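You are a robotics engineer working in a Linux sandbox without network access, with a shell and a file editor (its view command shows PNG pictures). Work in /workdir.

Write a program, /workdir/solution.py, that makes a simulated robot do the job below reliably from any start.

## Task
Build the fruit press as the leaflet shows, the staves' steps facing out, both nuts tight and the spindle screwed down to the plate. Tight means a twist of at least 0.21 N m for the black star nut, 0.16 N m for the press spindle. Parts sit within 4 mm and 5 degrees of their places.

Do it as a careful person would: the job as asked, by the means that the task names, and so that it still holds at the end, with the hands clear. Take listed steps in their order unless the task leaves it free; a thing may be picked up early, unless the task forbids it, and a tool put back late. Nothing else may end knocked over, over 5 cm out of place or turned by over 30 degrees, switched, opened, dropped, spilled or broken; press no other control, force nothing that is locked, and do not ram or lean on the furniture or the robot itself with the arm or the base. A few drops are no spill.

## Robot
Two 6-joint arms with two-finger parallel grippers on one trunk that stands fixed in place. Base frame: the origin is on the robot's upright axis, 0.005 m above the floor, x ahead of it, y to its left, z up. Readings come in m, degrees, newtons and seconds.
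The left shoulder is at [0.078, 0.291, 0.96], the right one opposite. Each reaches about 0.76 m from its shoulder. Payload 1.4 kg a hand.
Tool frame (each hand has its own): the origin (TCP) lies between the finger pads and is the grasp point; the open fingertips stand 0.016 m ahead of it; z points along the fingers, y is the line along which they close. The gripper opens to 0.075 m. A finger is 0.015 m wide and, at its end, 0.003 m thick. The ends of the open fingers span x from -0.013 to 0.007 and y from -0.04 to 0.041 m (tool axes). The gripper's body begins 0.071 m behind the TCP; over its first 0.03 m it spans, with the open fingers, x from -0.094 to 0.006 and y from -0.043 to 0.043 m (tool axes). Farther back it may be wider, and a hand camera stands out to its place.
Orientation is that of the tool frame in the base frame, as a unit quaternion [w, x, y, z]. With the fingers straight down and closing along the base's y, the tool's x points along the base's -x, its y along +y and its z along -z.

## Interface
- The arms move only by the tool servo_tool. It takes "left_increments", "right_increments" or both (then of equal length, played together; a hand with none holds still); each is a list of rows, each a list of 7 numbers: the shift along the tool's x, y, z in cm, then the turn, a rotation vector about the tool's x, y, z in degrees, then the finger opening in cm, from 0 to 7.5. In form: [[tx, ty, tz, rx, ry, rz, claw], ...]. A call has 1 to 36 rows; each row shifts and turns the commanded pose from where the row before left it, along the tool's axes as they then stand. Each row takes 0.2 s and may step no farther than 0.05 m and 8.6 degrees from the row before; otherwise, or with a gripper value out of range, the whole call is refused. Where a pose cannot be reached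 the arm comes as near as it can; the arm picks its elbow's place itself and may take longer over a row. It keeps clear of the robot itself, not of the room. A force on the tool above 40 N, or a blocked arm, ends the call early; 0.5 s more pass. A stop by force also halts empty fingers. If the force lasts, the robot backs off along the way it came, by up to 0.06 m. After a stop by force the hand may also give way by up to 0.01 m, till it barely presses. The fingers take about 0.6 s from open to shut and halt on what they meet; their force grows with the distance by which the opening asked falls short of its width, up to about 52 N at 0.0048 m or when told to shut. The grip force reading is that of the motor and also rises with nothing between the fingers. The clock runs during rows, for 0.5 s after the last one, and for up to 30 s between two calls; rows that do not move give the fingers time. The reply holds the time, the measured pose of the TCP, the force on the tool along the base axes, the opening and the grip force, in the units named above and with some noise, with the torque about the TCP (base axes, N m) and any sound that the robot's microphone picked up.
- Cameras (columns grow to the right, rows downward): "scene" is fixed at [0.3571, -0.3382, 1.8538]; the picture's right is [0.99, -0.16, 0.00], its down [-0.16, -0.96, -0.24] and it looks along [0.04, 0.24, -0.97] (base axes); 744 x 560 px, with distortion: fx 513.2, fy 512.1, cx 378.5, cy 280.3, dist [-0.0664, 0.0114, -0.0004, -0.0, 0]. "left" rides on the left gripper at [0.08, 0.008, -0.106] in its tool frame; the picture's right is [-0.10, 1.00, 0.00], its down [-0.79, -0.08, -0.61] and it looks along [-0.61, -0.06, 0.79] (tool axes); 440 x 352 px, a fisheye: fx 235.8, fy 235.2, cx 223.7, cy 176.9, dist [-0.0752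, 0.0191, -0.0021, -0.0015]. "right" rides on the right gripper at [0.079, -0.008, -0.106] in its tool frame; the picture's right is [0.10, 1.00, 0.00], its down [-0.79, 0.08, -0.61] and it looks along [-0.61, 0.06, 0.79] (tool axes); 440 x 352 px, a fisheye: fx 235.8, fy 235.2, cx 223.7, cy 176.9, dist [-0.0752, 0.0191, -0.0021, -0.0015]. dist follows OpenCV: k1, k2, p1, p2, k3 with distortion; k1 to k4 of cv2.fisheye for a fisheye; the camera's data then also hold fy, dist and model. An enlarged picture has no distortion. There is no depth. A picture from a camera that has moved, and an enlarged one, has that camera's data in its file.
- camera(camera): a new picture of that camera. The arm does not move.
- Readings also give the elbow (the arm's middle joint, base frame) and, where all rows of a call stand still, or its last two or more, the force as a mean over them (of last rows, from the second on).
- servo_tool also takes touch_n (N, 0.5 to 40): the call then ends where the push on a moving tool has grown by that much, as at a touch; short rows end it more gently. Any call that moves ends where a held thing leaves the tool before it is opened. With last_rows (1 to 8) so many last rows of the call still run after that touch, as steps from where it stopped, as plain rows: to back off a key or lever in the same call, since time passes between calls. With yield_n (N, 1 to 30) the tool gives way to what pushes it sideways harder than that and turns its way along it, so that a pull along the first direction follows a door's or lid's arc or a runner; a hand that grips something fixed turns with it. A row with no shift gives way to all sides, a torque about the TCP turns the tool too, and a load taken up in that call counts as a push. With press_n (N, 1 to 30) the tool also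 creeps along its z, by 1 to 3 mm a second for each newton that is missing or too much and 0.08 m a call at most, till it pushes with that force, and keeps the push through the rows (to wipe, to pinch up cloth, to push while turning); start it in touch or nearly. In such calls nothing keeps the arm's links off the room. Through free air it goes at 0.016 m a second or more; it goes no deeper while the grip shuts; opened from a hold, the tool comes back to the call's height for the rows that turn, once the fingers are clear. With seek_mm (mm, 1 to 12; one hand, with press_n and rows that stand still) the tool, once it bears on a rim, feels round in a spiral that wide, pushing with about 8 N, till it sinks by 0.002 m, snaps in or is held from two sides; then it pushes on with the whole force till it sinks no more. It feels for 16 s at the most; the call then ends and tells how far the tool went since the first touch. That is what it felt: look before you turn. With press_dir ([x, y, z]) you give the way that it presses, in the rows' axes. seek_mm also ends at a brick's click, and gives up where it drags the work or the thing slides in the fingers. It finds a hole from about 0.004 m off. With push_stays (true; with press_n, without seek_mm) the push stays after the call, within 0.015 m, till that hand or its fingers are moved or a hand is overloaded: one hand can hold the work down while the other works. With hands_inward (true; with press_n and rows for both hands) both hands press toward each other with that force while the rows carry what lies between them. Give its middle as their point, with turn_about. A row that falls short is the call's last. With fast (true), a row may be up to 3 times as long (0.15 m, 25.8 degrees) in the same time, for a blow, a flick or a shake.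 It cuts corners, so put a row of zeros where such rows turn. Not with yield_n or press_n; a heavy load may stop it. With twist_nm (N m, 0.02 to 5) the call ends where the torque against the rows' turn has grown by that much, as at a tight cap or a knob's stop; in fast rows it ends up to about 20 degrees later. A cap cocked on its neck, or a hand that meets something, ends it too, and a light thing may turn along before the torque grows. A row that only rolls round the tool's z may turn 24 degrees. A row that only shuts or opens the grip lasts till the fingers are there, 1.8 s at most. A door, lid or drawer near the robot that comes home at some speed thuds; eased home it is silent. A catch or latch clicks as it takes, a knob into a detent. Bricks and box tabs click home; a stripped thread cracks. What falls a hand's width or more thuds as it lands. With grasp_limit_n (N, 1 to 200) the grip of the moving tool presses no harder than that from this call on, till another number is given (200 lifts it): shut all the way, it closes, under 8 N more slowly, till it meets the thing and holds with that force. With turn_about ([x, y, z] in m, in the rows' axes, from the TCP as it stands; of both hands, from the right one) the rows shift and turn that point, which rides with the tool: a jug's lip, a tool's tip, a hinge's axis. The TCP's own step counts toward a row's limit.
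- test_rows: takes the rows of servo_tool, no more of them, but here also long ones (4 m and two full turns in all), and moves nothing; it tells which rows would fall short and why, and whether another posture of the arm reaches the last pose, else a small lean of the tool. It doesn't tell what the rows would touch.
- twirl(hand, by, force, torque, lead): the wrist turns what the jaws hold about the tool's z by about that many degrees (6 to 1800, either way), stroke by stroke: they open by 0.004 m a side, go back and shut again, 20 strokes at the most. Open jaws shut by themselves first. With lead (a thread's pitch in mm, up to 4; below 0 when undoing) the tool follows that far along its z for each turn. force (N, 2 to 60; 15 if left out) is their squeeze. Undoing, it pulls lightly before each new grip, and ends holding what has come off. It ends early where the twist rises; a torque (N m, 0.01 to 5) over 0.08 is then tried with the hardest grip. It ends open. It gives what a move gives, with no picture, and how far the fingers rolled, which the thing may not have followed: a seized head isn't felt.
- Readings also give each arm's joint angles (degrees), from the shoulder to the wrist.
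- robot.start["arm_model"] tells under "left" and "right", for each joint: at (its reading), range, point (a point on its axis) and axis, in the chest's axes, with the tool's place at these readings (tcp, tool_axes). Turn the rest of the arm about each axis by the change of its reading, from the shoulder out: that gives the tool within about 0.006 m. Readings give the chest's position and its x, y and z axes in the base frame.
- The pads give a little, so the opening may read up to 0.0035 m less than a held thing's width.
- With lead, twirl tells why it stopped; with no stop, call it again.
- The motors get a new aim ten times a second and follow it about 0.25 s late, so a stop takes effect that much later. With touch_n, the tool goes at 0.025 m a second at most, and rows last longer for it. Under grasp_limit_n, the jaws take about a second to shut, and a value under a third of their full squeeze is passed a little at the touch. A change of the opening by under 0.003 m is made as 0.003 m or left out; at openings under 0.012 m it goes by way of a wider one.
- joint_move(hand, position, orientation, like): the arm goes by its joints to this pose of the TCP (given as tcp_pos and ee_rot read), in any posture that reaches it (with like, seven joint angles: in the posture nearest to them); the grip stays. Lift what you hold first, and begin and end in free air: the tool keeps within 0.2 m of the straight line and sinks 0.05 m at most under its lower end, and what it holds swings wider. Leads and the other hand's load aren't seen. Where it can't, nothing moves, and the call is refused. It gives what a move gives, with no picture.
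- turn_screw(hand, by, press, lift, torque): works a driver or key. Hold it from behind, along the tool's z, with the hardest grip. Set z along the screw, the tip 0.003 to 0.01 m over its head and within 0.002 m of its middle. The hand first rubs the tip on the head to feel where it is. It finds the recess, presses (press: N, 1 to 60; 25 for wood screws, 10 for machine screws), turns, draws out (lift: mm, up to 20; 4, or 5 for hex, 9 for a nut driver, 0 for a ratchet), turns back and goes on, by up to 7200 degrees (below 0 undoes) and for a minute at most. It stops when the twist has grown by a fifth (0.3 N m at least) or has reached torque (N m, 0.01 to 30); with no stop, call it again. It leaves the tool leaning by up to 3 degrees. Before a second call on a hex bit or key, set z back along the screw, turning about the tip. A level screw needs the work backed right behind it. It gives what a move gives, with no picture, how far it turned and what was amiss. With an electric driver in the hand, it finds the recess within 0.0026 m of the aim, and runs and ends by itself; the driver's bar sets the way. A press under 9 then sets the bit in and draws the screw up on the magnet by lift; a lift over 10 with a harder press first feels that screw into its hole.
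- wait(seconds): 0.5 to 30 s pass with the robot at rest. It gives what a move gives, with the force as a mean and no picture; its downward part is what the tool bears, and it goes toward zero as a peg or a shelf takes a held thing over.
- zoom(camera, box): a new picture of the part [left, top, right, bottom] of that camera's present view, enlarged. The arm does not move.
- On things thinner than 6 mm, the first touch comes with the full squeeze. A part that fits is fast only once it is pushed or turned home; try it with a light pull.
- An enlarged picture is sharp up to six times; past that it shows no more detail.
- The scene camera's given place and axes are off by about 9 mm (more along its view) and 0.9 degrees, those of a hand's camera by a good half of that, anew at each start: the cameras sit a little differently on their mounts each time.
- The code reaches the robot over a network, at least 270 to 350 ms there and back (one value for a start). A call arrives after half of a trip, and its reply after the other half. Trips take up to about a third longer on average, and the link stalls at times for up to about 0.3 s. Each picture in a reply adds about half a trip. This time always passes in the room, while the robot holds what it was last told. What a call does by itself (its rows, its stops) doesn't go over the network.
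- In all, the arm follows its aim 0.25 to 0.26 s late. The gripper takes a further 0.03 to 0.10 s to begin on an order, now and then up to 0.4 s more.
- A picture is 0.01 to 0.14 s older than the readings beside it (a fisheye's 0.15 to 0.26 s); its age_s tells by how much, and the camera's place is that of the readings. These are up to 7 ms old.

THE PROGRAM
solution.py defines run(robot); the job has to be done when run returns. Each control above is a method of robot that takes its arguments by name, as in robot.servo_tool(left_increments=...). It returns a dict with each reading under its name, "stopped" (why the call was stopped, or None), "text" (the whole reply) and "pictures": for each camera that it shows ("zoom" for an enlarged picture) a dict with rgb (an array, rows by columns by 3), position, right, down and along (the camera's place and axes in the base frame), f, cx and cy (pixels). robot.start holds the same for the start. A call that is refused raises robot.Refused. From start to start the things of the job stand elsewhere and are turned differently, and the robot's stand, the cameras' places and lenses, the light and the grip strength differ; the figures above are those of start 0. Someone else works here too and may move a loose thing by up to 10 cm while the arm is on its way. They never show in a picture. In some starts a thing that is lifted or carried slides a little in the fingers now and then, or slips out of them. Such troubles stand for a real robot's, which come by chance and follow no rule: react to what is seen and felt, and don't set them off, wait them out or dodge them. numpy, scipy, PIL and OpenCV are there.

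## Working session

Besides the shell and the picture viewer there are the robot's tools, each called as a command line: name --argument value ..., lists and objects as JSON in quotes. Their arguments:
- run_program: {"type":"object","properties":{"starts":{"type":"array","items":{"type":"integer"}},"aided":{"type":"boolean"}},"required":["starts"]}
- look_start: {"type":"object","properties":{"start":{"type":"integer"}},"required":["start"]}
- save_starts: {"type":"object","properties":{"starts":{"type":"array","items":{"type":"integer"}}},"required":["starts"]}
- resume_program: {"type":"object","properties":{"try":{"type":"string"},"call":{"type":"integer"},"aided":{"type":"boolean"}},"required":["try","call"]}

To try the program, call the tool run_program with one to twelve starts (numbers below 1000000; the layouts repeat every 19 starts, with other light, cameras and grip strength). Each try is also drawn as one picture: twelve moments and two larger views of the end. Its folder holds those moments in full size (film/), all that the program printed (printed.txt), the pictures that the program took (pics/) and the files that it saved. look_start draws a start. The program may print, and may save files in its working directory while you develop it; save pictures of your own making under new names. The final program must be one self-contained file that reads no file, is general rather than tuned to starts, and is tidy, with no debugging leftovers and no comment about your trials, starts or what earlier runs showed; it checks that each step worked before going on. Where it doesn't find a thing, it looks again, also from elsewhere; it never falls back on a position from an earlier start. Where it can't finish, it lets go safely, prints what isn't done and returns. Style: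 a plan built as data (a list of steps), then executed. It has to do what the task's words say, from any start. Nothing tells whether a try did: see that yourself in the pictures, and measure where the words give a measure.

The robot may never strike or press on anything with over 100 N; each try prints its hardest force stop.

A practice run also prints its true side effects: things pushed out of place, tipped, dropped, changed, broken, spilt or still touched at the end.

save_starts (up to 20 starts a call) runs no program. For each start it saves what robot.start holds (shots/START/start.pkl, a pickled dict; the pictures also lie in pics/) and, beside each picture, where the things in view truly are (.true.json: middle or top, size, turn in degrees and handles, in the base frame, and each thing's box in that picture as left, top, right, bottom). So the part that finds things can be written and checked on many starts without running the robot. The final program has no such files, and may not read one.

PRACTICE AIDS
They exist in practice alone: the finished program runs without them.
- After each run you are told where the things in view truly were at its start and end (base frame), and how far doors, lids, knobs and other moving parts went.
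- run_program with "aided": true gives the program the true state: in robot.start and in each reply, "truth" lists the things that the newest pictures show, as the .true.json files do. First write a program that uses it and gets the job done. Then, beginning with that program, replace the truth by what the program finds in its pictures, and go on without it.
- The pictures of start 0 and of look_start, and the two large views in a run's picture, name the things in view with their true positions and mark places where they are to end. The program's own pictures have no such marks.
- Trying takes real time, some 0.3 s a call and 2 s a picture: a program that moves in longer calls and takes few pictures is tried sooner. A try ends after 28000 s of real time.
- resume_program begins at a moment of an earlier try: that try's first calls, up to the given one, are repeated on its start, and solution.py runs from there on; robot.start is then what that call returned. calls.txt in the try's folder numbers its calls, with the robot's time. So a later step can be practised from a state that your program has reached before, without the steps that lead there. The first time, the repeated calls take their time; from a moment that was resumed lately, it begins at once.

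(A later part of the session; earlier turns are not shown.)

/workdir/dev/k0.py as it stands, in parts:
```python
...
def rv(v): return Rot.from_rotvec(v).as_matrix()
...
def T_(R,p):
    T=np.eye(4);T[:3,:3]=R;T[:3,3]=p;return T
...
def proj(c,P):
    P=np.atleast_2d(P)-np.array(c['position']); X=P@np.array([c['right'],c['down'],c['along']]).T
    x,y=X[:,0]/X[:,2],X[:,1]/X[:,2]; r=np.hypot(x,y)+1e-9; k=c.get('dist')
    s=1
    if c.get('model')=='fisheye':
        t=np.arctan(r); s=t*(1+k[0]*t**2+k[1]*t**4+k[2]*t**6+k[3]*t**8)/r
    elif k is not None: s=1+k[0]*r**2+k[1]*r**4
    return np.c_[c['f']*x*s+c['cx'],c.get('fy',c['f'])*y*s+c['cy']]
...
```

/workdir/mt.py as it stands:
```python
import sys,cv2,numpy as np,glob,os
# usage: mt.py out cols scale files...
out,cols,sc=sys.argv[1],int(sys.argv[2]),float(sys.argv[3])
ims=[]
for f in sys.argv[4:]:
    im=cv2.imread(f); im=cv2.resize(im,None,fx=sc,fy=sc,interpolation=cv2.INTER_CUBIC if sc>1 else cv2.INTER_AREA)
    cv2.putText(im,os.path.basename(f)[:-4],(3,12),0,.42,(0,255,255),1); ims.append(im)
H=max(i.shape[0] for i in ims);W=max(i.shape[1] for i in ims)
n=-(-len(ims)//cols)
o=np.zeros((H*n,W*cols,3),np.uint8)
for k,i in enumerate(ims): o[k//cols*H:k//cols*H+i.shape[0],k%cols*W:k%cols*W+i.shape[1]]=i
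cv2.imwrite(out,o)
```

run_program --starts '[0]' --aided true

```text
start 0: the program ran to its end; ended at 30 s after 16 calls; force stops 0; side effects: none; picture: runs/008_start0/film.png
truly, at the start (base frame, m): fruit press base middle [0.561, -0.039, 0.839], turned -84.0 degrees; white juice cup middle [0.406, -0.288, 0.752], turned 168.0 degrees; oak stave middle [0.403, 0.362, 0.783], turned 146.0 degrees; oak stave middle [0.39, 0.087, 0.783], turned 12.0 degrees; oak stave middle [0.331, 0.073, 0.783], turned -130.0 degrees; oak stave middle [0.322, 0.203, 0.783], turned 155.0 degrees; oak stave middle [0.534, 0.353, 0.783], turned -41.0 degrees; oak stave middle [0.493, 0.198, 0.783], turned 101.0 degrees; oak stave middle [0.403, 0.036, 0.783], turned -81.0 degrees; oak stave middle [0.317, 0.252, 0.783], turned 161.0 degrees; wide black hoop middle [0.594, 0.218, 0.743], turned -90.0 degrees; narrow steel hoop middle [0.665, -0.31, 0.743], turned -81.0 degrees; oak pressing plate middle [0.509, -0.286, 0.783], turned 98.0 degrees; red crossbar middle [0.592, -0.483, 0.746], turned 177.0 degrees; black star nut middle [0.381, -0.16, 0.743], turned -113.0 degrees; black star nut middle [0.374, -0.089, 0.743], turned 11.0 degrees
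truly, at the end (base frame, m): fruit press base middle [0.487, -0.06, 0.839], turned -104.0 degrees; white juice cup middle [0.406, -0.288, 0.752], turned 168.0 degrees; oak stave middle [0.403, 0.362, 0.783], turned 146.0 degrees; oak stave middle [0.388, 0.092, 0.783], turned 21.0 degrees; oak stave middle [0.331, 0.073, 0.783], turned -130.0 degrees; oak stave middle [0.322, 0.203, 0.783], turned 155.0 degrees; oak stave middle [0.534, 0.353, 0.783], turned -41.0 degrees; oak stave middle [0.493, 0.198, 0.783], turned 101.0 degrees; oak stave middle [0.38, 0.041, 0.783], turned -94.0 degrees; oak stave middle [0.317, 0.252, 0.783], turned 161.0 degrees; wide black hoop middle [0.594, 0.218, 0.743], turned -90.0 degrees; narrow steel hoop middle [0.665, -0.31, 0.743], turned -81.0 degrees; oak pressing plate middle [0.509, -0.286, 0.783], turned 98.0 degrees; red crossbar middle [0.592, -0.483, 0.746], turned 177.0 degrees; black star nut middle [0.328, -0.145, 0.743], turned -126.0 degrees; black star nut middle [0.344, -0.08, 0.743], turned 9.0 degrees
] [25.0, 8.0, 0.0, 120.0, -6.1, 110.5, 12.5] [1.2, -0.5, 2.6] [-0.05, 0.15, 0.15] 0.0752 0.1 None []
right 6.1 [ 0.5402 -0.1363  0.8563] err [-9.8 -1.3 -3.7] [-0.6  1.4  0.6] [24.4, 29.0, 0.0, 116.8, -22.0, 110.5, 12.5] [-6.6, -1.0, 2.3] [-0.01, 0.09, 0.01] 0.0752 0.1 None []
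right 8.9 [ 0.6111 -0.1359  0.8704] err [-1.9 -0.9 10.4] [ 0.7 -1.5 -1.2] [21.2, 38.4, 0.0, 99.4, -17.5, 109.2, 11.8] [-8.3, -3.1, 1.8] [0.06, -0.1, -0.12] 0.0752 0.0 None []
right 11.4 [ 0.6111 -0.1379  0.8704] err [-1.9 -2.9 10.4] [-1.  -1.3 -0.6] [21.2, 38.4, 0.0, 99.2, -17.1, 109.3, 10.0] [-7.6, -1.5, 1.1] [-0.5, 0.1, -0.32] 0.0128 51.9 None []
right 13.9 [ 0.6101 -0.135   0.8711] err [17.1  0.  11.1] [-0.9 -3.2  0.2] [21.6, 38.1, 0.0, 101.3, -20.9, 109.4, 9.2] [14.8, 5.2, -0.2] [-0.85, 0.76, -0.24] 0.0128 52.0 None []
[([0.561, -0.039, 0.839], -84.0, 0)]
right 15.9 [ 0.5978 -0.1411  0.8713] err [24.8 -6.1 11.3] [-1.1 -4.9 -0.6] [21.8, 36.0, 0.0, 106.8, -25.8, 110.7, 9.0] [18.5, 3.6, 0.1] [-0.74, 0.38, -0.12] 0.0128 51.7 None []
[([0.553, -0.044, 0.839], -86.0, 0)]
right 18.0 [ 0.5791 -0.1491  0.8712] err [ 26.1 -14.1  11.2] [-1.2 -5.  -2. ] [22.2, 32.8, 0.0, 112.4, -28.1, 112.3, 9.8] [17.3, 1.3, -0.5] [-0.46, -0.03, 0.13] 0.0128 52.0 None []
[([0.54, -0.051, 0.839], -90.0, 0)]
right 19.8 [ 0.5608 -0.1549  0.8712] err [ 27.8 -19.9  11.2] [-1.3 -5.1 -3.4] [22.8, 29.9, 0.0, 117.3, -29.8, 114.2, 10.7] [15.4, -0.3, 0.2] [-0.32, 0.08, 0.03] 0.0128 51.6 None []
[([0.528, -0.056, 0.839], -93.0, 0)]
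right 21.7 [ 0.5415 -0.1591  0.871 ] err [ 28.5 -24.1  11. ] [-1.5 -5.1 -4.5] [23.7, 27.0, 0.0, 122.2, -31.3, 116.0, 11.6] [17.5, -1.1, -0.1] [-0.32, -0.03, 0.02] 0.0128 51.9 None []
[([0.515, -0.059, 0.839], -97.0, 0)]
right 23.7 [ 0.5207 -0.1616  0.8711] err [ 27.7 -26.6  11.1] [-1.8 -4.6 -5.4] [25.0, 23.8, 0.0, 126.8, -31.9, 117.9, 12.6] [17.3, -2.2, 0.1] [-0.23, -0.06, 0.06] 0.0128 51.8 None []
[([0.501, -0.06, 0.839], -100.0, 0)]
right 25.7 [ 0.4994 -0.163   0.8711] err [ 26.4 -28.   11.1] [-2.1 -4.5 -5.8] [26.5, 20.7, 0.0, 131.4, -32.6, 119.7, 13.6] [15.5, -3.4, 0.3] [-0.21, -0.07, 0.11] 0.0128 51.9 None []
[([0.487, -0.06, 0.839], -104.0, 0)]
right 27.7 [ 0.4791 -0.1395  0.857 ] err [ 6.1 -4.5 -3. ] [-1.3 -0.7 -0.7] [29.2, 20.3, 0.0, 132.6, -29.7, 116.5, 14.7] [4.7, 1.2, -3.5] [-0.08, -0.14, -0.01] 0.0748 0.0 None []
right 29.6 [ 0.4303 -0.1305  0.8914] err [7.3 4.5 1.4] [ 0.3 -0.5  1.1] [33.9, 6.5, 0.0, 139.5, -22.1, 118.0, 17.8] [5.5, 1.4, -1.9] [0.04, -0.09, 0.13] 0.0748 0.1 None []
```

```bash
cd /workdir; d=runs/007_start0; python3 mt.py v/b.png 4 1 $d/o/{069,070,072,073,075,076,081,085}*.png; python3 - <<'E'
import cv2,numpy as np
a=cv2.imread('runs/007_start0/o/010_right_tray.png')[100:210,150:260]
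b=cv2.imread('runs/007_start0/o/061_left_stave.png')[290:400,240:350]
c=cv2.imread('runs/002_start0/pics/011_zoom.png')[400:510,140:250]
d=cv2.imread('runs/002_start0/pics/010_zoom.png')[20:130,430:540]
o=cv2.resize(np.hstack([a,b,c,d]),None,fx=4,fy=4,interpolation=cv2.INTER_NEAREST)
cv2.imwrite('v/b.png',np.vstack([cv2.imread('v/b.png'),o]))
E
```

```text
(no output)
```

View /workdir/v/b.png

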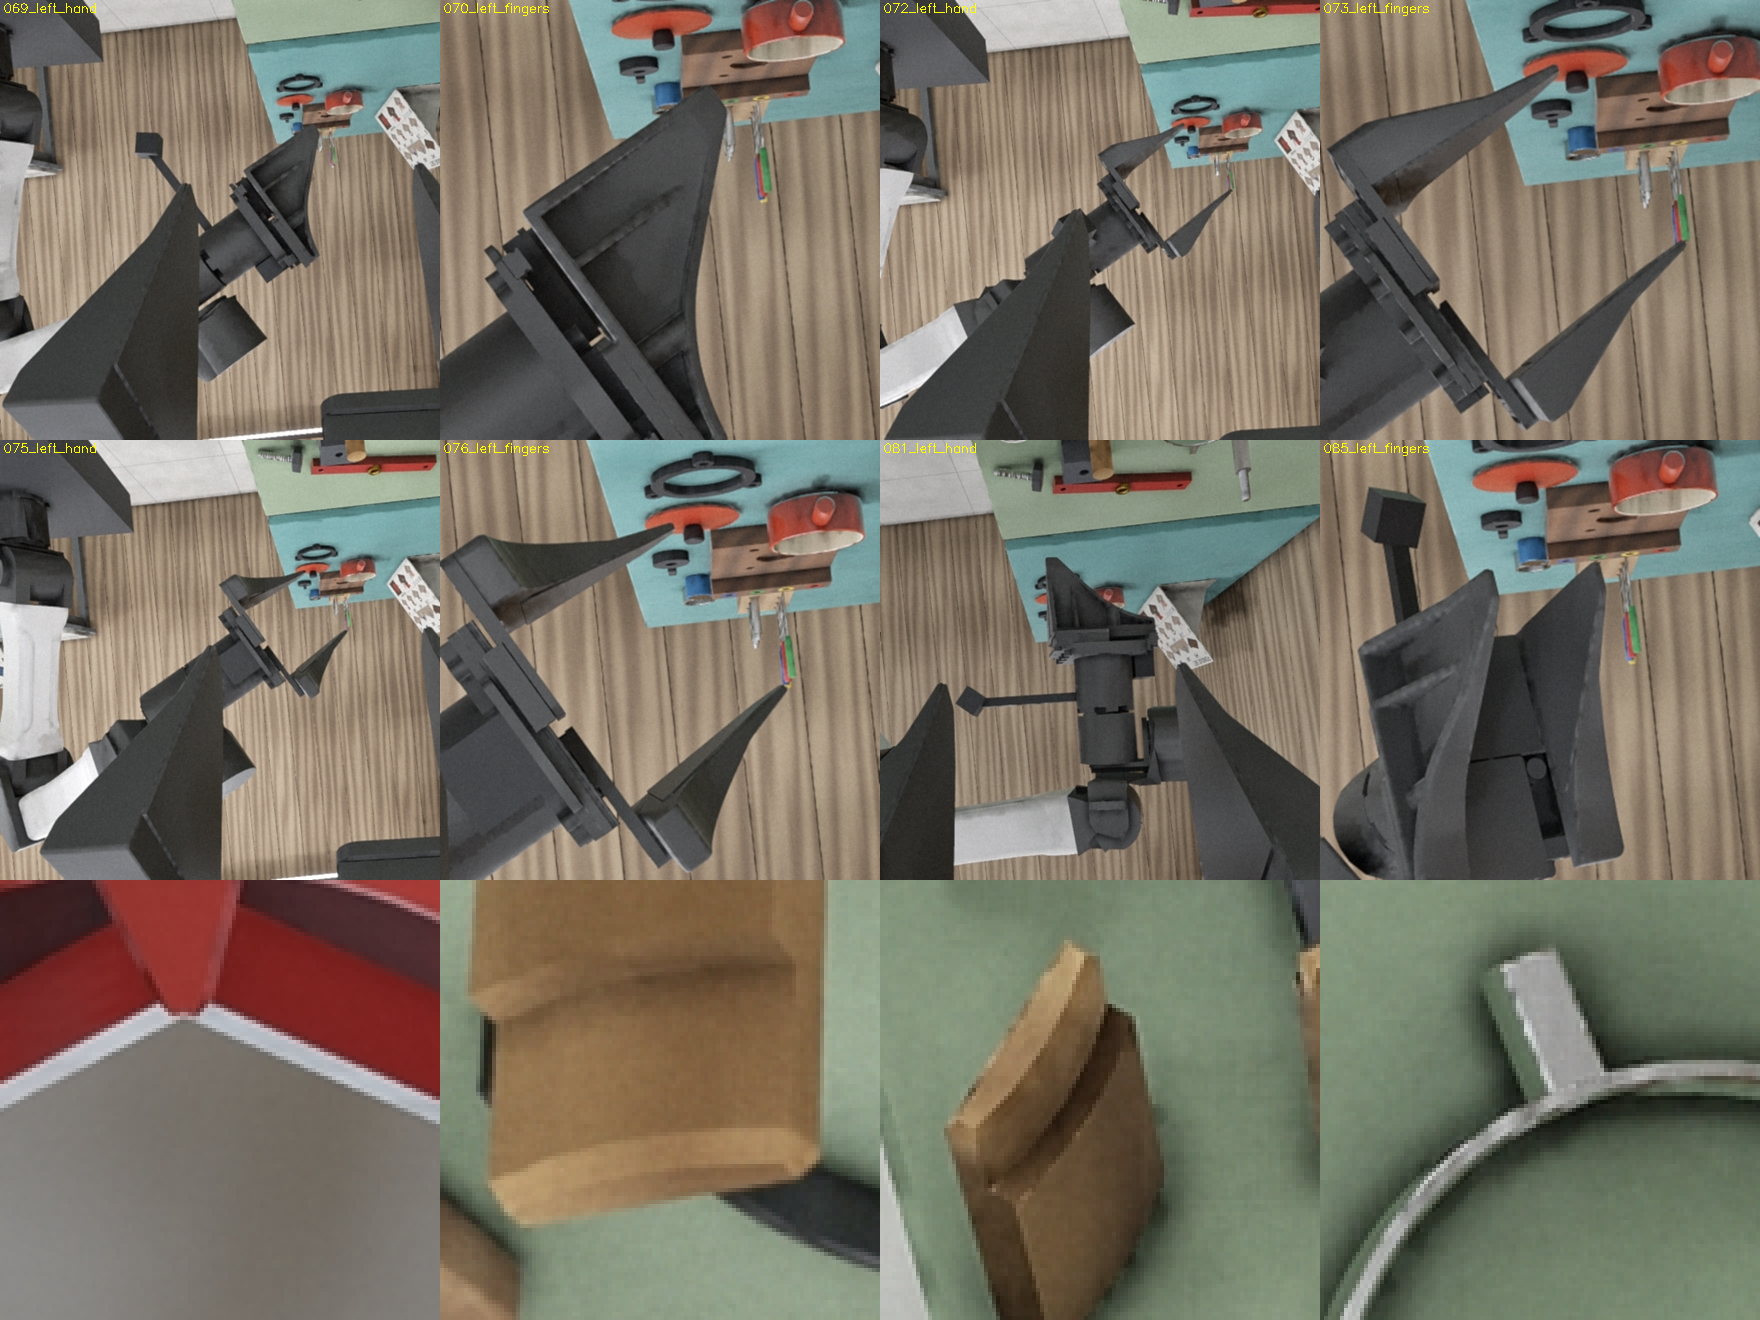

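```bash
cd /workdir; cat > dev/man.py <<'E'
import sys; sys.path.insert(0,'dev')
from k0 import *
import json
from scipy.optimize import least_squares
L=pickle.load(open('runs/007_start0/log.pkl','rb'))['log']
sc=json.load(open('runs/002_start0/pics/008_zoom.json'))
# local frame: origin press centre, x along posts (toward robot's right), y away from spout
names=['yb','hb','px','hs','Ro','zo','ys','ws','zs','bx','by0','by1','bz']
x0=[-.035,.015,.1015,.185,.052,.075,-.095,.012,.07,.03,-.125,-.085,.022]
def P(d):
    o={}
    for n,(a,b) in dict(FL=(-1,-1),BL=(-1,1),BR=(1,1),FR=(1,-1)).items(): o[n]=[a*.125,d['yb']+b*.12,d['hb']]
    for n,a in dict(L=-1,R=1).items():
        o['tip'+n]=[a*d['px'],0,.207];o['sh'+n]=[a*d['px'],0,d['hs']];o['ft'+n]=[a*d['px'],0,d['hb']]
        o['sp'+n]=[a*d['ws'],d['ys'],d['zs']];o['b0'+n]=[a*d['bx'],d['by0'],d['bz']];o['b1'+n]=[a*d['bx'],d['by1'],d['bz']]
    for k in range(8):
        a=-np.pi/2-k*np.pi/4;o[f'o{k}']=[d['Ro']*np.cos(a),d['Ro']*np.sin(a),d['zo']]
    return o
def off(d,o): return {k:(v[0]-o[0],v[1]-o[1]) for k,v in d.items()}
obs=[(sc,dict(FL=(110,185),BL=(453,93),BR=(576,441),FR=(216,546),tipL=(377,31),tipR=(493,371),ftR=(432,446),o0=(310,263),o1=(343,203),o2=(408,187),o3=(466,217),o4=(487,282),o5=(456,336),o6=(393,354),o7=(331,322),spL=(236,296),spR=(246,336),b0L=(183,298),b0R=(212,394),b1R=(279,376),b1L=(250,283))),
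(L[9]['pic'],off(dict(o0=(1087,166),o1=(1128,175),o2=(1142,208),o3=(1128,240),o4=(1097,254),o5=(1062,248),o6=(1040,222),o7=(1046,186),tipR=(941,327),tipL=(1195,373),shR=(948,289),shL=(1193,347),ftR=(988,134),b0L=(1197,13),b1L=(1163,104),b1R=(1087,62)),(880,0))),
(L[5]['pic'],off(dict(tipR=(514,371),tipL=(787,413),shR=(524,333),shL=(785,383),ftR=(579,186),b0R=(689,82),b0L=(769,117),b1R=(676,140),b1L=(750,167),o0=(677,220),o2=(741,265),o6=(626,250),o4=(693,293)),(440,0))),
(L[25]['pic'],off(dict(tipR=(970,826),shR=(972,788),ftR=(988,577),b0R=(1188,578),b0L=(1195,629),b1R=(1121,600),b1L=(1137,644),BR=(887,593),FL=(1229,668),o0=(1044,678),o2=(1099,712)),(880,440))),
]
obs[3][1]['o7']=obs[3][1].pop('o0');obs[3][1]['o1']=obs[3][1].pop('o2')
B=T_(rv([0,0,np.radians(-84)]),[.596,-.035,.735])
def res(x):
    d=dict(zip(names,x));p=P(d);out=[]
    for i,(c,o) in enumerate(obs):
        e=x[len(names)+6*i:][:6]
        T=B@T_(rv(e[3:]),e[:3])
        out.append((proj(c,np.array([p[k] for k in o])@T[:3,:3].T+T[:3,3])-np.array(list(o.values()))).ravel())
    return np.concatenate(out)
s=least_squares(res,np.r_[x0,np.zeros(24)],loss='soft_l1',x_scale=.01)
print(dict(zip(names,np.round(s.x*1e3,1).tolist())));print(np.round(s.fun,0));e=s.x[len(names):].reshape(-1,6);print(np.round(e*[1e3,1e3,1e3,57,57,57],1))
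E
python3 dev/man.py
```

```text
{'yb': -30.3, 'hb': 12.6, 'px': 102.9, 'hs': 179.1, 'Ro': 51.5, 'zo': 72.1, 'ys': -100.4, 'ws': 13.3, 'zs': 65.0, 'bx': 32.7, 'by0': -126.5, 'by1': -80.3, 'bz': 17.2}
[  0.  -2.   0.   0.  -1.   2.  -0.  -3.  -0.  -1.  -0.   0.  -1.   1.
   7.  29. -20.  29. -36.   9. -32. -14. -12. -32.  14. -26.  29.  -6.
  27.  19.  -1.   0.   1.  -0.   0.   2.  -1.   0.   1.  -0.   1.  -1.
  24.   6.  17.  30.   3.  34.  -8.  24. -12.  10.  -9.  -4.  -0. -14.
  16. -12.  -1.  -1.  -1.  -0.   1.   4.  -0.  -1.   1.   6.  -1.  -0.
   0.  -2.  -5.  -1.  -1.  -1.   0.   1.   2.   2.   1.  -0.   3.  -0.
  -0.   1.   0.  -0.  -2.  -1.  -3.  -1.  21.   2.  -8.  10.   1.  -4.
 -23.  -0.  -0.   0.   0.  -1.   0.  -2.  -0.   1.   0.   0.  -1.   1.
   0.   0.  -1.   6.   1.  -0.  18.  -1. -10.  -2.]
[[ -9.8 -23.7 -17.   -0.5   0.3   0.2]
 [ 11.6   3.6   0.5  -0.9  -0.7   4.1]
 [  2.4   1.8   1.9  -0.6  -0.7   3.6]
 [  1.2  -1.9  -1.6   0.4  -0.8   1.9]]
```

```bash
cd /workdir; sed -i 's/a=-np.pi\/2-k\*np.pi\/4;/a=-np.pi\/2-k*np.pi\/4-np.pi\/8;/' dev/man.py; python3 dev/man.py
mkdir -p src; cat > src/a_geom.py <<'E'
import itertools
from collections import namedtuple

import cv2
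import numpy as np
from scipy import ndimage
from scipy.spatial.transform import Rotation

MM = 1e-3
DEG = np.pi / 180
X, Y, Z = np.eye(3)
HANDS = ("left", "right")
inv = np.linalg.inv
norm = np.linalg.norm


# ---------------------------------------------------------------- poses and meshes

def rot(vector):
    return Rotation.from_rotvec(np.array(vector, float)).as_matrix()


def rotvec(matrix):
    return Rotation.from_matrix(matrix).as_rotvec()


def pose(place=(0, 0, 0), turn=None):
    T = np.eye(4)
    T[:3, 3] = place
    if turn is not None:
        T[:3, :3] = turn if np.ndim(turn) == 2 else rot(turn)
    return T


def apply(T, points):
    return np.asarray(points) @ np.swapaxes(T[..., :3, :3], -1, -2) + (
        T[..., None, :3, 3] if np.ndim(points) > 1 else T[..., :3, 3])


def shifted(T, by):
    T = T.copy()
    T[..., :3, 3] += by
    return T


def turn_about(point, vector):
    R = rot(vector)
    return pose(point - R @ point, R)


def twist(T):
    return np.r_[T[:3, 3], rotvec(T[:3, :3])]


def unit(v):
    return v / (norm(v, axis=-1, keepdims=True) + 1e-12)


def wrap(angle, period=2 * np.pi):
    return (angle + period / 2) % period - period / 2


def bearing(v):
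    return np.arctan2(v[..., 1], v[..., 0])


def between(A, B, s):
    D = inv(A) @ B
    return A @ pose(D[:3, 3] * s, rotvec(D[:3, :3]) * s)


UNKNOWN, TABLE, WOOD, RED, BLACK, STEEL, WHITE, BRASS, GREY = range(9)


def loft(rings, material, closed=False):
    """A solid through equal-sized rings of points (mm): (vertices, triangles, material)."""
    rings = np.array(rings, float) * MM
    k, n = rings.shape[:2]
    index = np.arange(k * n).reshape(k, n)
    a, b = (index, np.roll(index, -1, 0)) if closed else (index[:-1], index[1:])
    c, d = np.roll(b, -1, 1), np.roll(a, -1, 1)
    faces = [np.stack([a, b, c], -1).reshape(-1, 3), np.stack([a, c, d], -1).reshape(-1, 3)]
    points = rings.reshape(-1, 3)
    if not closed:
        points = np.vstack([points, rings[0].mean(0), rings[-1].mean(0)])
        faces.append(np.c_[index[0], np.roll(index[0], -1), np.full(n, k * n)])
        faces.append(np.c_[np.roll(index[-1], -1), index[-1], np.full(n, k * n + 1)])
    faces = np.vstack(faces)
    return points, faces if np.linalg.det(points[faces]).sum() > 0 else faces[:, ::-1], material


def column(profile, material, n=32, at=(0, 0), phase=0.0):
    """A turned solid from (radius, height) pairs."""
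    a = (np.arange(n) + phase) * 2 * np.pi / n
    return loft([np.c_[at[0] + r * np.cos(a), at[1] + r * np.sin(a), np.full(n, z)] for r, z in profile], material)


def ring(section, material, n=48, at=(0, 0), arc=None):
    """A closed section of (radius, height) pairs swept round the upright axis."""
    angles = np.linspace(*(arc or (0, 360)), n, endpoint=arc is not None) * DEG
    r, z = np.array(section, float).T
    return loft([np.c_[at[0] + r * np.cos(a), at[1] + r * np.sin(a), z] for a in angles], material, arc is None)


def prism(outline, z0, z1, material):
    return loft([np.c_[outline, np.full(len(outline), z)] for z in (z0, z1)], material)


def box(x0, x1, y0, y1, z0, z1, material):
    return prism([(x0, y0), (x1, y0), (x1, y1), (x0, y1)], z0, z1, material)


class Mesh:
    """Triangles with the edges that can show in a picture."""

    def __init__(self, solids):
        starts = np.cumsum([0] + [len(s[0]) for s in solids])
        self.points = np.vstack([s[0] for s in solids])
        self.faces = np.vstack([s[1] + k for s, k in zip(solids, starts)])
        self.material = np.concatenate([np.full(len(s[1]), s[2]) for s in solids])
        a, b, c = self.points[self.faces].transpose(1, 0, 2)
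        self.normals = unit(np.cross(b - a, c - a) / MM ** 2)
        pairs = np.sort(np.stack([self.faces, np.roll(self.faces, -1, 1)], -1).reshape(-1, 2), 1)
        order = np.lexsort(pairs.T)
        sides = (order // 3).reshape(-1, 2)
        bend = (self.normals[sides[:, 0]] * self.normals[sides[:, 1]]).sum(1)
        keep = bend < np.cos(1 * DEG)
        self.edges, self.sides, self.crease = pairs[order[::2]][keep], sides[keep], bend[keep] < np.cos(28 * DEG)
        self.centre = (self.points.min(0) + self.points.max(0)) / 2
        self.radius = norm(self.points - self.centre, axis=1).max()
E
cat > src/c_vision.py <<'E'


# ---------------------------------------------------------------- pictures and edge fitting

class Frame:
    """A pose that hangs on a parent frame (None: the robot's base frame); it may carry a mesh."""

    def __init__(self, local, parent=None, mesh=None):
        self.local, self.parent, self.mesh = local, parent, mesh

    @property
    def T(self):
        return self.local if self.parent is None else self.parent.T @ self.local

    def put(self, T, parent=None):
        self.parent, self.local = parent, T if parent is None else inv(parent.T) @ T

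    def chain(self):
        return [self] + (self.parent.chain() if self.parent else [])


def log_colours(rgb, blur=0.7):
    """Brightness, red over green and green over blue, all as logarithms."""
    r, g, b = np.log(cv2.GaussianBlur(rgb.astype(np.float32), (0, 0), blur) + 12).transpose(2, 0, 1)
    return np.dstack([(r + g + b) / 3, r - g, g - b])


def sample(image, uv):
    flat = uv.reshape(-1, 2).astype(np.float32)
    count = len(flat)
    flat = np.pad(flat, ((0, 256 - count % 256), (0, 0))).reshape(-1, 256, 2)
    out = cv2.remap(image, flat, None, cv2.INTER_LINEAR, borderMode=cv2.BORDER_REPLICATE)
    return out.reshape((-1,) + image.shape[2:])[:count].reshape(uv.shape[:-1] + image.shape[2:])


class View:
    """An enlarged (undistorted) picture and the frame of the camera that took it."""

    def __init__(self, picture, camera, tint):
        self.camera, self.rgb = camera, picture["rgb"]
        self.f, self.middle = picture["f"], np.array([picture["cx"], picture["cy"]]) - 0.5
        self.size = np.array(self.rgb.shape[1::-1])
        self.colour = log_colours(self.rgb) - np.float32(tint)

    def pixels(self, local):
        return self.f * local[..., :2] / np.maximum(local[..., 2:], 1e-3) + self.middle

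    def project(self, points):
        return self.pixels(apply(inv(self.camera.T), points))

    def inside(self, uv, border=0):
        return np.all((uv >= border) & (uv <= self.size - 1 - border), -1)

    def rays(self, uv):
        return np.concatenate([(uv - self.middle) / self.f, np.ones(uv.shape[:-1] + (1,))], -1)

    def on_level(self, uv, height):
        T = self.camera.T
        d = self.rays(uv) @ T[:3, :3].T
        return T[:3, 3] + d * (height - T[2, 3]) / np.minimum(d[..., 2:], -1e-3)


class Rendering:
    """The bodies as a view should see them."""

    def __init__(self, view, bodies):
        self.view, self.placed = view, {}
        to_camera = inv(view.camera.T)
        parts = [(np.zeros((0, 3, 3)), np.zeros((0, 3)), np.zeros(0, int), np.zeros(0, int))]
        for number, body in enumerate(bodies):
            mesh, T = body.mesh, to_camera @ body.T
            points, normals = apply(T, mesh.points), mesh.normals @ T[:3, :3].T
            corners = points[mesh.faces]
            front = (corners[:, 0] * normals).sum(1) < 0
            self.placed[body] = number, T, front
            shown = front & (corners[..., 2].min(1) > 0.002)
            parts.append((corners[shown], normals[shown], mesh.material[shown], np.full(shown.sum(), number)))
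        corners, self.normals, self.material, self.owner = (np.concatenate(p) for p in zip(*parts))
        self.offset = (corners[:, 0] * self.normals).sum(1)
        self.corners = view.pixels(corners)
        self.low, self.high = self.corners.min(1), self.corners.max(1)
        self.material, self.owner = np.r_[self.material, UNKNOWN], np.r_[self.owner, -1]
        self.normals = np.vstack([self.normals, np.zeros(3)])

    def cast(self, uv):
        """The nearest triangle (-1 for none) and its depth under each pixel."""
        order = np.argsort(uv[:, 0])
        first = np.searchsorted(uv[order, 0], self.low[:, 0])
        count = np.searchsorted(uv[order, 0], self.high[:, 0]) - first
        t = np.repeat(np.arange(len(first)), count)
        p = order[np.arange(len(t)) + np.repeat(first - np.cumsum(count) + count, count)]
        near = (uv[p, 1] >= self.low[t, 1]) & (uv[p, 1] <= self.high[t, 1])
        t, p = t[near], p[near]
        a = self.corners[t] - uv[p, None]
        b = np.roll(a, -1, 1)
        hit = (a[..., 0] * b[..., 1] - a[..., 1] * b[..., 0] <= 0).all(1)
        t, p = t[hit], p[hit]
        z = self.offset[t] / np.minimum((self.view.rays(uv[p]) * self.normals[t]).sum(1), -1e-9)
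        far_first = np.argsort(-z)
        face, depth = np.full(len(uv), -1), np.full(len(uv), np.inf)
        face[p[far_first]], depth[p[far_first]] = t[far_first], z[far_first]
        return face, depth

    def edges(self, body, most=350):
        """Visible edge points of a body: place and direction in its frame, and the material on each side."""
        mesh, view = body.mesh, self.view
        number, T, front = self.placed[body]
        facing = front[mesh.sides].sum(1)
        ends = mesh.points[mesh.edges[(facing == 1) | (mesh.crease & (facing == 2))]]
        seen = apply(T, ends.reshape(-1, 3)).reshape(-1, 2, 3)
        length = np.minimum(norm(np.diff(view.pixels(seen), axis=1)[:, 0], axis=1), 600) * (seen[..., 2].min(1) > 0.01)
        total = np.r_[0, np.cumsum(length)]
        along = np.arange(1.5, total[-1], max(3.0, total[-1] / 6000))
        k = np.searchsorted(total, along) - 1
        way = ends[k, 1] - ends[k, 0]
        points = ends[k, 0] + way * ((along - total[k]) / length[k])[:, None]
        keep = np.flatnonzero(view.inside(view.pixels(apply(T, points)), 4))
        keep = keep[::len(keep) // (3 * most) + 1]
        points, way = points[keep], unit(way[keep])
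        local, uv, across = edge_pixels(view, T, points, way)
        face, depth = self.cast(np.vstack([uv, uv - 1.6 * across, uv + 1.6 * across]))
        (_, a, b), (z, za, zb) = face.reshape(3, -1), np.minimum(depth, 9).reshape(3, -1)
        flat = ((self.material[a] == self.material[b]) & ((self.normals[a] * self.normals[b]).sum(1) > 0.93)
                & (np.abs(za - zb) < 0.004))
        keep = np.flatnonzero((z > local[:, 2] - 0.0008) & ~flat & ((self.owner[a] == number) | (self.owner[b] == number)))
        keep = keep[np.linspace(0, len(keep) - 1, min(most, len(keep))).astype(int)]
        return points[keep], way[keep], self.material[a[keep]], self.material[b[keep]]


def edge_pixels(view, T, points, way):
    local = apply(T, points)
    uv = view.pixels(local)
    d = unit(view.pixels(local + 1e-4 * way @ T[:3, :3].T) - uv)
    return local, uv, np.c_[-d[:, 1], d[:, 0]]


# Ranges of the three log colours for each material, as seen next to the table's green.
LOOKS = np.array([
    [(-9, 9), (-9, 9), (-9, 9)],
    [(-1.2, 0.5), (-0.30, -0.08), (0.06, 0.40)],
    [(-1.6, 0.4), (0.13, 0.46), (0.20, 0.75)],
    [(-1.9, 0.2), (0.45, 1.50), (-0.22, 0.22)],
    [(-2.8, -0.55), (-0.09, 0.08), (-0.16, 0.08)],
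    [(-0.7, 0.7), (-0.12, 0.14), (-0.12, 0.18)],
    [(-0.4, 0.7), (-0.06, 0.06), (-0.08, 0.08)],
    [(-1.2, 0.5), (0.05, 0.30), (0.45, 1.50)],
    [(-2.5, -0.3), (-0.09, 0.07), (-0.20, 0.07)],
], np.float32)
SOFTNESS = np.float32([0.2, 0.04, 0.06])


def likeness(colour, material):
    """How much colours look like a material, from 0 to 1."""
    low, high = LOOKS[material, :, 0], LOOKS[material, :, 1]
    off = (np.maximum(low - colour, 0) + np.maximum(colour - high, 0)) / SOFTNESS
    return np.exp(-0.5 * (off * off).sum(-1))


class Edges:
    """A body's edge points in one view, and the picture's edges that each might be."""

    def __init__(self, rendering, body, reach, most):
        self.view, self.body = rendering.view, body
        self.points, self.way, a, b = rendering.edges(body, most)
        self.sides = a, b
        _, self.uv, self.across = edge_pixels(self.view, self.to_camera(), self.points, self.way)
        steps = np.arange(-reach - 3, reach + 4)
        line = sample(self.view.colour, self.uv[:, None] + steps[:, None] * self.across[:, None])
        self.plain = plain = a == b
        dark = np.isin(a, (BLACK, GREY, STEEL, WHITE)) | np.isin(b, (BLACK, GREY, STEEL, WHITE))
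        gain = np.where((plain | dark)[:, None], np.float32([1, 1.5, 1]), np.float32([0.25, 2, 1]))
        level = np.exp(line[..., :1])
        slope = np.dstack([(level[:, 4:-2] - level[:, 2:-4]) / level.mean(1, keepdims=True), line[:, 4:-2, 1:] - line[:, 2:-4, 1:]])
        strength = norm(slope * gain[:, None], axis=2)
        fits = []
        for side, own, other in ((line[:, :-6], a, b), (line[:, 6:], b, a)):
            unknown = (own == UNKNOWN)[:, None]
            like = likeness(side, np.where(own == UNKNOWN, other, own)[:, None])
            fits.append(np.where(unknown, 1 - 0.7 * like, 0.08 + 0.92 * like))
        left, mid, right = strength[:, :-2], strength[:, 1:-1], strength[:, 2:]
        score = (mid >= left) * (mid > right) * mid ** 2 / (mid ** 2 + np.where(plain, 0.1, 0.16)[:, None] ** 2)
        score = score * (fits[0] * fits[1])[:, 1:-1]
        place = steps[4:-4] + 0.5 * (right - left) / np.maximum(2 * mid - left - right, 1e-6)
        best = np.argsort(-score, 1)[:, :4]
        self.score, self.place = np.take_along_axis(score, best, 1), np.take_along_axis(place, best, 1)
        self.worth = np.where(plain, 0.35, 1.0)

    def to_camera(self):
        return inv(self.view.camera.T) @ self.body.T

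    def match(self, spread):
        """For each point: its place in the camera's frame, the pixels to go and the belief in that."""
        local = apply(self.to_camera(), self.points)
        gap = self.place - ((self.view.pixels(local) - self.uv) * self.across).sum(1)[:, None]
        belief = self.score * np.exp(-0.5 * np.minimum((gap / spread) ** 2, 60))
        total = belief.sum(1)
        return local, (belief * gap).sum(1) / (total + 1e-20), total / (total + 0.12)

    def agreement(self, spread=1.5):
        return (self.match(spread)[2] * self.worth).sum(), self.worth.sum()


Fit = namedtuple("Fit", "quality count spread")


def fit(views, bodies, free, scenery=(), reach=0.006, most=300):
    """Move the free frames till the bodies' edges lie on those of the pictures.

    `free` maps a frame to the doubt about it: six deviations along and about its own axes, or a covariance.
    Gives, for each body, the share of its edges found and their number, and the frames' covariances.
    """
    frames = list(free)
    first = [f.local.copy() for f in frames]
    prior = np.zeros((6 * len(frames),) * 2)
    for k, frame in enumerate(frames):
        doubt = np.asarray(free[frame], float)
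        prior[6 * k:6 * k + 6, 6 * k:6 * k + 6] = inv((np.diag(doubt ** 2) if doubt.ndim == 1 else doubt) + 1e-12 * np.eye(6))
    everything = list(dict.fromkeys([*bodies, *scenery]))
    widths = [reach / 2.2 ** k for k in range(8) if reach / 2.2 ** k > 0.0012] + [0.0]
    for width in widths:
        found = []
        for view in views:
            rendering = Rendering(view, everything)
            for body in bodies:
                depth = apply(inv(view.camera.T) @ body.T, body.mesh.centre)[2]
                pixels = float(np.clip(width * view.f / max(depth, 0.08), 2, 45))
                edges = Edges(rendering, body, int(1.3 * pixels) + 3, most if width < 0.003 else most // 2)
                if len(edges.points):
                    found.append((edges, pixels))
        for shrink in (0.7, 0.6, 0.5, 0.45, 0.4):
            H = prior.copy()
            g = -prior @ np.concatenate([twist(inv(T) @ f.local) for T, f in zip(first, frames)])
            for edges, pixels in found:
                spread = max(pixels * shrink, 0.9)
                local, gap, belief = edges.match(spread)
                J = edge_jacobian(edges, local, frames)
                weight = belief * edges.worth / (spread ** 2 * (2 + len(gap) / 60))
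                H += J.T @ (J * weight[:, None])
                g += J.T @ (weight * gap)
            for frame, step in zip(frames, np.linalg.solve(H, g).reshape(-1, 6)):
                frame.local = frame.local @ pose(step[:3], step[3:])
    sums = {body: np.sum([e.agreement() for e, _ in found if e.body is body] + [(0, 1e-9)], 0) for body in bodies}
    covariance = inv(H)
    DEBUG_FIT(views, found)  # DEV
    return Fit({b: s[0] / s[1] for b, s in sums.items()}, {b: s[1] for b, s in sums.items()},
               {f: covariance[6 * k:6 * k + 6, 6 * k:6 * k + 6] for k, f in enumerate(frames)})


def edge_jacobian(edges, local, frames):
    """Pixels that each edge point moves across its edge for small moves of the frames."""
    view, n = edges.view, edges.across
    camera = view.camera.T
    push = view.f / local[:, 2:] * np.c_[n, -(n * local[:, :2]).sum(1) / local[:, 2]]
    J = np.zeros((len(local), 6 * len(frames)))
    body_chain, camera_chain = edges.body.chain(), view.camera.chain()
    for k, frame in enumerate(frames):
        sign = (frame in body_chain) - (frame in camera_chain)
        if sign:
            T = inv(frame.T) @ camera
            force = sign * push @ T[:3, :3].T
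            J[:, 6 * k:6 * k + 6] = np.c_[force, np.cross(apply(T, local), force)]
    return J
E
cat > dev/lib.py <<'E'
import sys,os,pickle,json,time,glob
LAST={}
def DEBUG_FIT(views,found): LAST['f']=found; LAST['v']=views
for _f in sorted(glob.glob('/workdir/src/[a-y]_*.py')): exec(compile(open(_f).read(),_f,'exec'))
def overlay(view,found=None,sc=2,bodies=None):
    im=cv2.resize(view.rgb[:,:,::-1],None,fx=sc,fy=sc,interpolation=cv2.INTER_CUBIC)
    if bodies is not None:
        R=Rendering(view,bodies); found=[(Edges(R,b,4,900),0) for b in bodies]
    for e,_ in found:
        if e.view is not view or not len(e.points): continue
        l,g,b=e.match(1.5); uv=(view.pixels(l)+.5)*sc-.5
        for p,w in zip(uv,b):
            cv2.circle(im,(int(p[0]*16),int(p[1]*16)),12,(255,255,0) if w>.5 else (255,0,255),-1,cv2.LINE_AA,4)
    return im
def sheet(ims,cols,name):
    H=max(i.shape[0] for i in ims);W=max(i.shape[1] for i in ims);n=-(-len(ims)//cols)
    o=np.zeros((H*n,W*cols,3),np.uint8)
    for k,i in enumerate(ims): o[k//cols*H:k//cols*H+i.shape[0],k%cols*W:k%cols*W+i.shape[1]]=i
    cv2.imwrite(name,o)
def campose(p): 
    R=np.array([p['right'],p['down'],p['along']]).T; u,_,v=np.linalg.svd(R); return pose(p['position'],u@v)
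def tint_of(rgb):
    c=log_colours(rgb,2).reshape(-1,3); m=(c[:,1]<-.05)&(c[:,2]>.04)&(c[:,2]-c[:,1]>.17)&(c[:,0]>4.2)
    return np.median(c[m],0)-[0,-.16,.19]
def shape_fit(make,D,names,bodies,views,free,scenery=(),widths=(8,5,3,2,2,2),sig=3.,most=700,extra=()):
    """joint fit of shape parameters (mm) and frames"""
    frames=list(free); first=[f.local.copy() for f in frames]; D0=dict(D); n=6*len(frames)
    for w in widths:
      for it in range(2):
        mesh=make(D)
        for b in bodies: b.mesh=mesh
        dV=[]
        for k in names:
            E=dict(D);E[k]+=.01;dV.append((make(E).points-mesh.points)/.01)
        dV=np.array(dV)
        H=np.zeros((n+len(names),)*2);g=np.zeros(len(H))
        pr=np.r_[np.concatenate([1/(np.array(free[f])**2+1e-12) for f in frames]),np.full(len(names),1/sig**2)]
        H+=np.diag(pr); g-=pr*np.r_[np.concatenate([twist(inv(T)@f.local) for T,f in zip(first,frames)]),[D[k]-D0[k] for k in names]]
        found=[]
        A=mesh.points[mesh.edges[:,0]];B=mesh.points[mesh.edges[:,1]]-A
        for v in views:
            R=Rendering(v,list(dict.fromkeys([*bodies,*extra,*scenery,*getattr(v,'scenery',[])])) if not hasattr(v,'only') else v.only)
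            for b in [*bodies,*extra]:
                if b not in R.placed: continue
                e=Edges(R,b,int(w*1.3)+3,most)
                if not len(e.points): continue
                found.append((e,w)); s=max(.9,w*.5)
                l,gap,bel=e.match(s); J=edge_jacobian(e,l,frames)
                if b in bodies:
                    force=edge_jacobian(e,l,[b])[:,:3]
                    d=e.points[:,None]-A; t=np.clip((d*B).sum(2)/((B*B).sum(1)+1e-15),0,1); k=norm(d-t[...,None]*B,axis=2).argmin(1); t=t[np.arange(len(k)),k]
                    dp=dV[:,mesh.edges[k,0]]*(1-t)[:,None]+dV[:,mesh.edges[k,1]]*t[:,None]
                    J=np.c_[J,(dp*force).sum(2).T]
                else: J=np.c_[J,np.zeros((len(J),len(names)))]
                wt=bel*e.worth/s**2/3
                H+=J.T@(J*wt[:,None]);g+=J.T@(wt*gap)
        x=np.linalg.solve(H,g)*1.2
        for f,s in zip(frames,x[:n].reshape(-1,6)): f.local=f.local@pose(s[:3],s[3:])
        for k,s in zip(names,x[n:]): D[k]+=s
    sd=np.sqrt(np.diag(inv(H)))[n:]
    print(' '.join(f'{k}={D[k]:.2f}({s:.2f})' for k,s in zip(names,sd)))
    print('q',np.round([ (lambda a:a[0]/a[1])(np.sum([e.agreement() for e,_ in found if e.view is v]+[(0,1e-9)],0)) for v in views],2))
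    return found
E
cat > dev/fitbase.py <<'E'
exec(open('dev/lib.py').read())
log=pickle.load(open('runs/007_start0/log.pkl','rb'));L=log['log']
D=dict(yb=-30,hb=12,px=103,hs=179,pr=7,tr=4,ap=47.5,zo=72,ch=2,R1=78,r1=75,z0=50,z1=66,R2=66,r2=62,z2=70,ys=-100,ws=13,wi=10,bx=35,bi=29,by0=-127,by1=-77,by2=-83,bz=19,ped=30,wa=2.,wb=7.5,wr=51.5,ch2=1.5,top=207,zf=56)
def make(d):
    globals().update(d); c=1/np.cos(np.pi/8); g=np.degrees(np.arcsin(wi/R1))
    S=[box(-125,125,yb-120,yb+120,0,hb,WOOD),column([(ped,hb),(ped,z0)],RED,24),column([(R1-.05,z0),(R1-.05,zf)],RED,48),
       ring([(r1,z0),(R1,z0),(R1,z1),(r1,z1)],RED,48,arc=(-90+g,270-g)),
       ring([(r2,zf),(R2,zf),(R2,z2),(r2+ch2,z2),(r2,z2-ch2)],RED),
       column([((ap+ch)*c,zf),((ap+ch)*c,zo-ch)],RED,8,phase=.5),column([((ap+ch)*c,zo-ch),(ap*c,zo)],STEEL,8,phase=.5),
       box(-ws,ws,ys,-r1,z0,zf,RED),box(-bx,bx,by2,by1,hb,bz,BLACK)]
    for s in (-1,1):
        S+=[column([(pr,hb),(pr,hs)],STEEL,20,(s*px,0)),column([(tr,hs),(tr,top)],STEEL,16,(s*px,0)),box(s*wi,s*ws,ys,-r1,z0,z1,RED),box(s*bi,s*bx,by0,by1,hb,bz,BLACK)]
    for k in range(8):
        a=(k+.5)*np.pi/4;R=rot([0,0,a])[:2,:2]
        S.append(prism(np.array([(wr,-wa),(r2+ch2,-wb),(r2+ch2,wb),(wr,wa)])@R.T,zf,z2,RED))
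    return Mesh(S)
base=Frame(pose([.591,-.036,.735],[0,0,-84*DEG]),None,make(D))
tint=tint_of(log['start']['pictures']['right']['rgb']);print(tint)
views=[];free={}
for k in range(0,28,4):
    cam=Frame(campose(L[k+1]['pic']))
    tcp=np.array(L[k]['r']['right_tcp_pos']);cam.local=turn_about(tcp,[0,0,-3*DEG])@cam.local
    vs=[View(L[k+j]['pic'],cam,tint) for j in range(4)]
    t=time.time();f=fit(vs[:2],[base],{cam:[.01]*3+[.05]*3},reach=.02);print(f.quality[base],time.time()-t)
    views+=vs[1:];free[cam]=[.01]*3+[.05]*3
p=json.load(open('runs/002_start0/pics/008_zoom.json'));cam=Frame(campose(p))
cam.local=base.T@inv(pose([.596,-.035,.735],[0,0,-84*DEG])@pose([-.0098,-.0237,-.017]))@cam.local
vs=[]
for n in ('008','009'):
    p=json.load(open(f'runs/002_start0/pics/{n}_zoom.json'));p['rgb']=cv2.imread(f'runs/002_start0/pics/{n}_zoom.png')[:,:,::-1]
    vs.append(View(p,cam,tint_of(log['start']['pictures']['scene']['rgb'])))
print(fit(vs[:1],[base],{cam:[.01]*3+[.02]*3},reach=.02).quality[base]);views+=vs;free[cam]=[.02]*3+[.02]*3
F=shape_fit(make,D,list(D),[base],views,free)
sheet([overlay(views[i],F,2) for i in (6,7,16,18)],2,'v/a.png')
E
python3 dev/fitbase.py
```

```text
{'yb': -32.7, 'hb': 11.1, 'px': 103.4, 'hs': 179.0, 'Ro': 54.5, 'zo': 69.7, 'ys': -102.0, 'ws': 13.3, 'zs': 64.3, 'bx': 33.0, 'by0': -128.5, 'by1': -82.2, 'bz': 18.2}
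[ -0.  -1.   0.  -1.  -1.   1.  -0.  -3.  -1.  -4.   1.   0.   3.   1.
   1.  -2.  -1.   2.  -2.   1.  -1.   2.  -1.  -2.  -0.   1.  -2.   1.
   0.   1.  -1.   0.   1.  -0.   0.   1.   0.   0.   2.  -1.   2.  -2.
  47.  17.  24.  49.  -5.  48. -24.  28. -29.   4. -21. -21.   4. -36.
  38. -22.  -0.  -1.  -2.  -0.   2.   5.  -1.  -1.   3.   8.  -1.  -0.
   1.  -2.  -5.  -1.  -1.  -1.   0.   0.   2.   2.   0.  -0.   3.  -0.
  -1.   1.   1.  -0.  -2.  -1.  -3.  -1.  43.   9. -16.  21.   6. -21.
 -42.  -7.  -1.  -0.   0.  -1.  -1.  -4.   1.   1.  -0.  -0.   0.   1.
   0.  -1.   0.   2.  -0.  -4.  39.   0. -23.   2.]
[[ -9.8 -21.4 -14.6   0.2   0.3   0.3]
 [ 10.2   5.6  -0.7  -1.1  -0.2   4.8]
 [  2.3   3.9   1.3  -0.4  -0.8   3.6]
 [  1.2  -0.1  -4.1   0.   -1.8   1.4]]
[ 4.89348698  0.02587667 -0.06313747]
0.5791265276235251 0.06166958808898926
0.6613468924916289 0.06539392471313477
0.652143186524285 0.06271624565124512
0.6999028825534581 0.05844378471374512
0.5890047277565769 0.06026172637939453
0.6234748821075125 0.05491209030151367
0.6458746452319125 0.060205936431884766
0.5657711513484538
yb=-30.02(0.09) hb=12.98(0.09) px=102.23(0.08) hs=183.09(0.42) pr=6.98(0.04) tr=3.78(0.11) ap=50.32(0.06) zo=76.32(0.13) ch=1.28(0.06) R1=82.08(0.05) r1=77.93(0.07) z0=54.36(0.11) z1=71.16(0.12) R2=70.34(0.06) r2=65.50(0.08) z2=75.43(0.12) ys=-98.66(0.07) ws=11.79(0.04) wi=9.28(0.06) bx=35.49(0.04) bi=30.04(0.05) by0=-126.60(0.13) by1=-80.69(0.08) by2=-84.71(0.09) bz=20.37(0.10) ped=28.04(0.19) wa=1.49(1.13) wb=7.09(0.16) wr=51.70(2.79) ch2=0.07(0.07) top=210.51(0.50) zf=60.29(0.13)
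q [0.64 0.65 0.76 0.75 0.79 0.78 0.76 0.8  0.75 0.76 0.77 0.64 0.66 0.71
 0.73 0.69 0.63 0.65 0.73 0.76 0.72 0.75 0.73]
```

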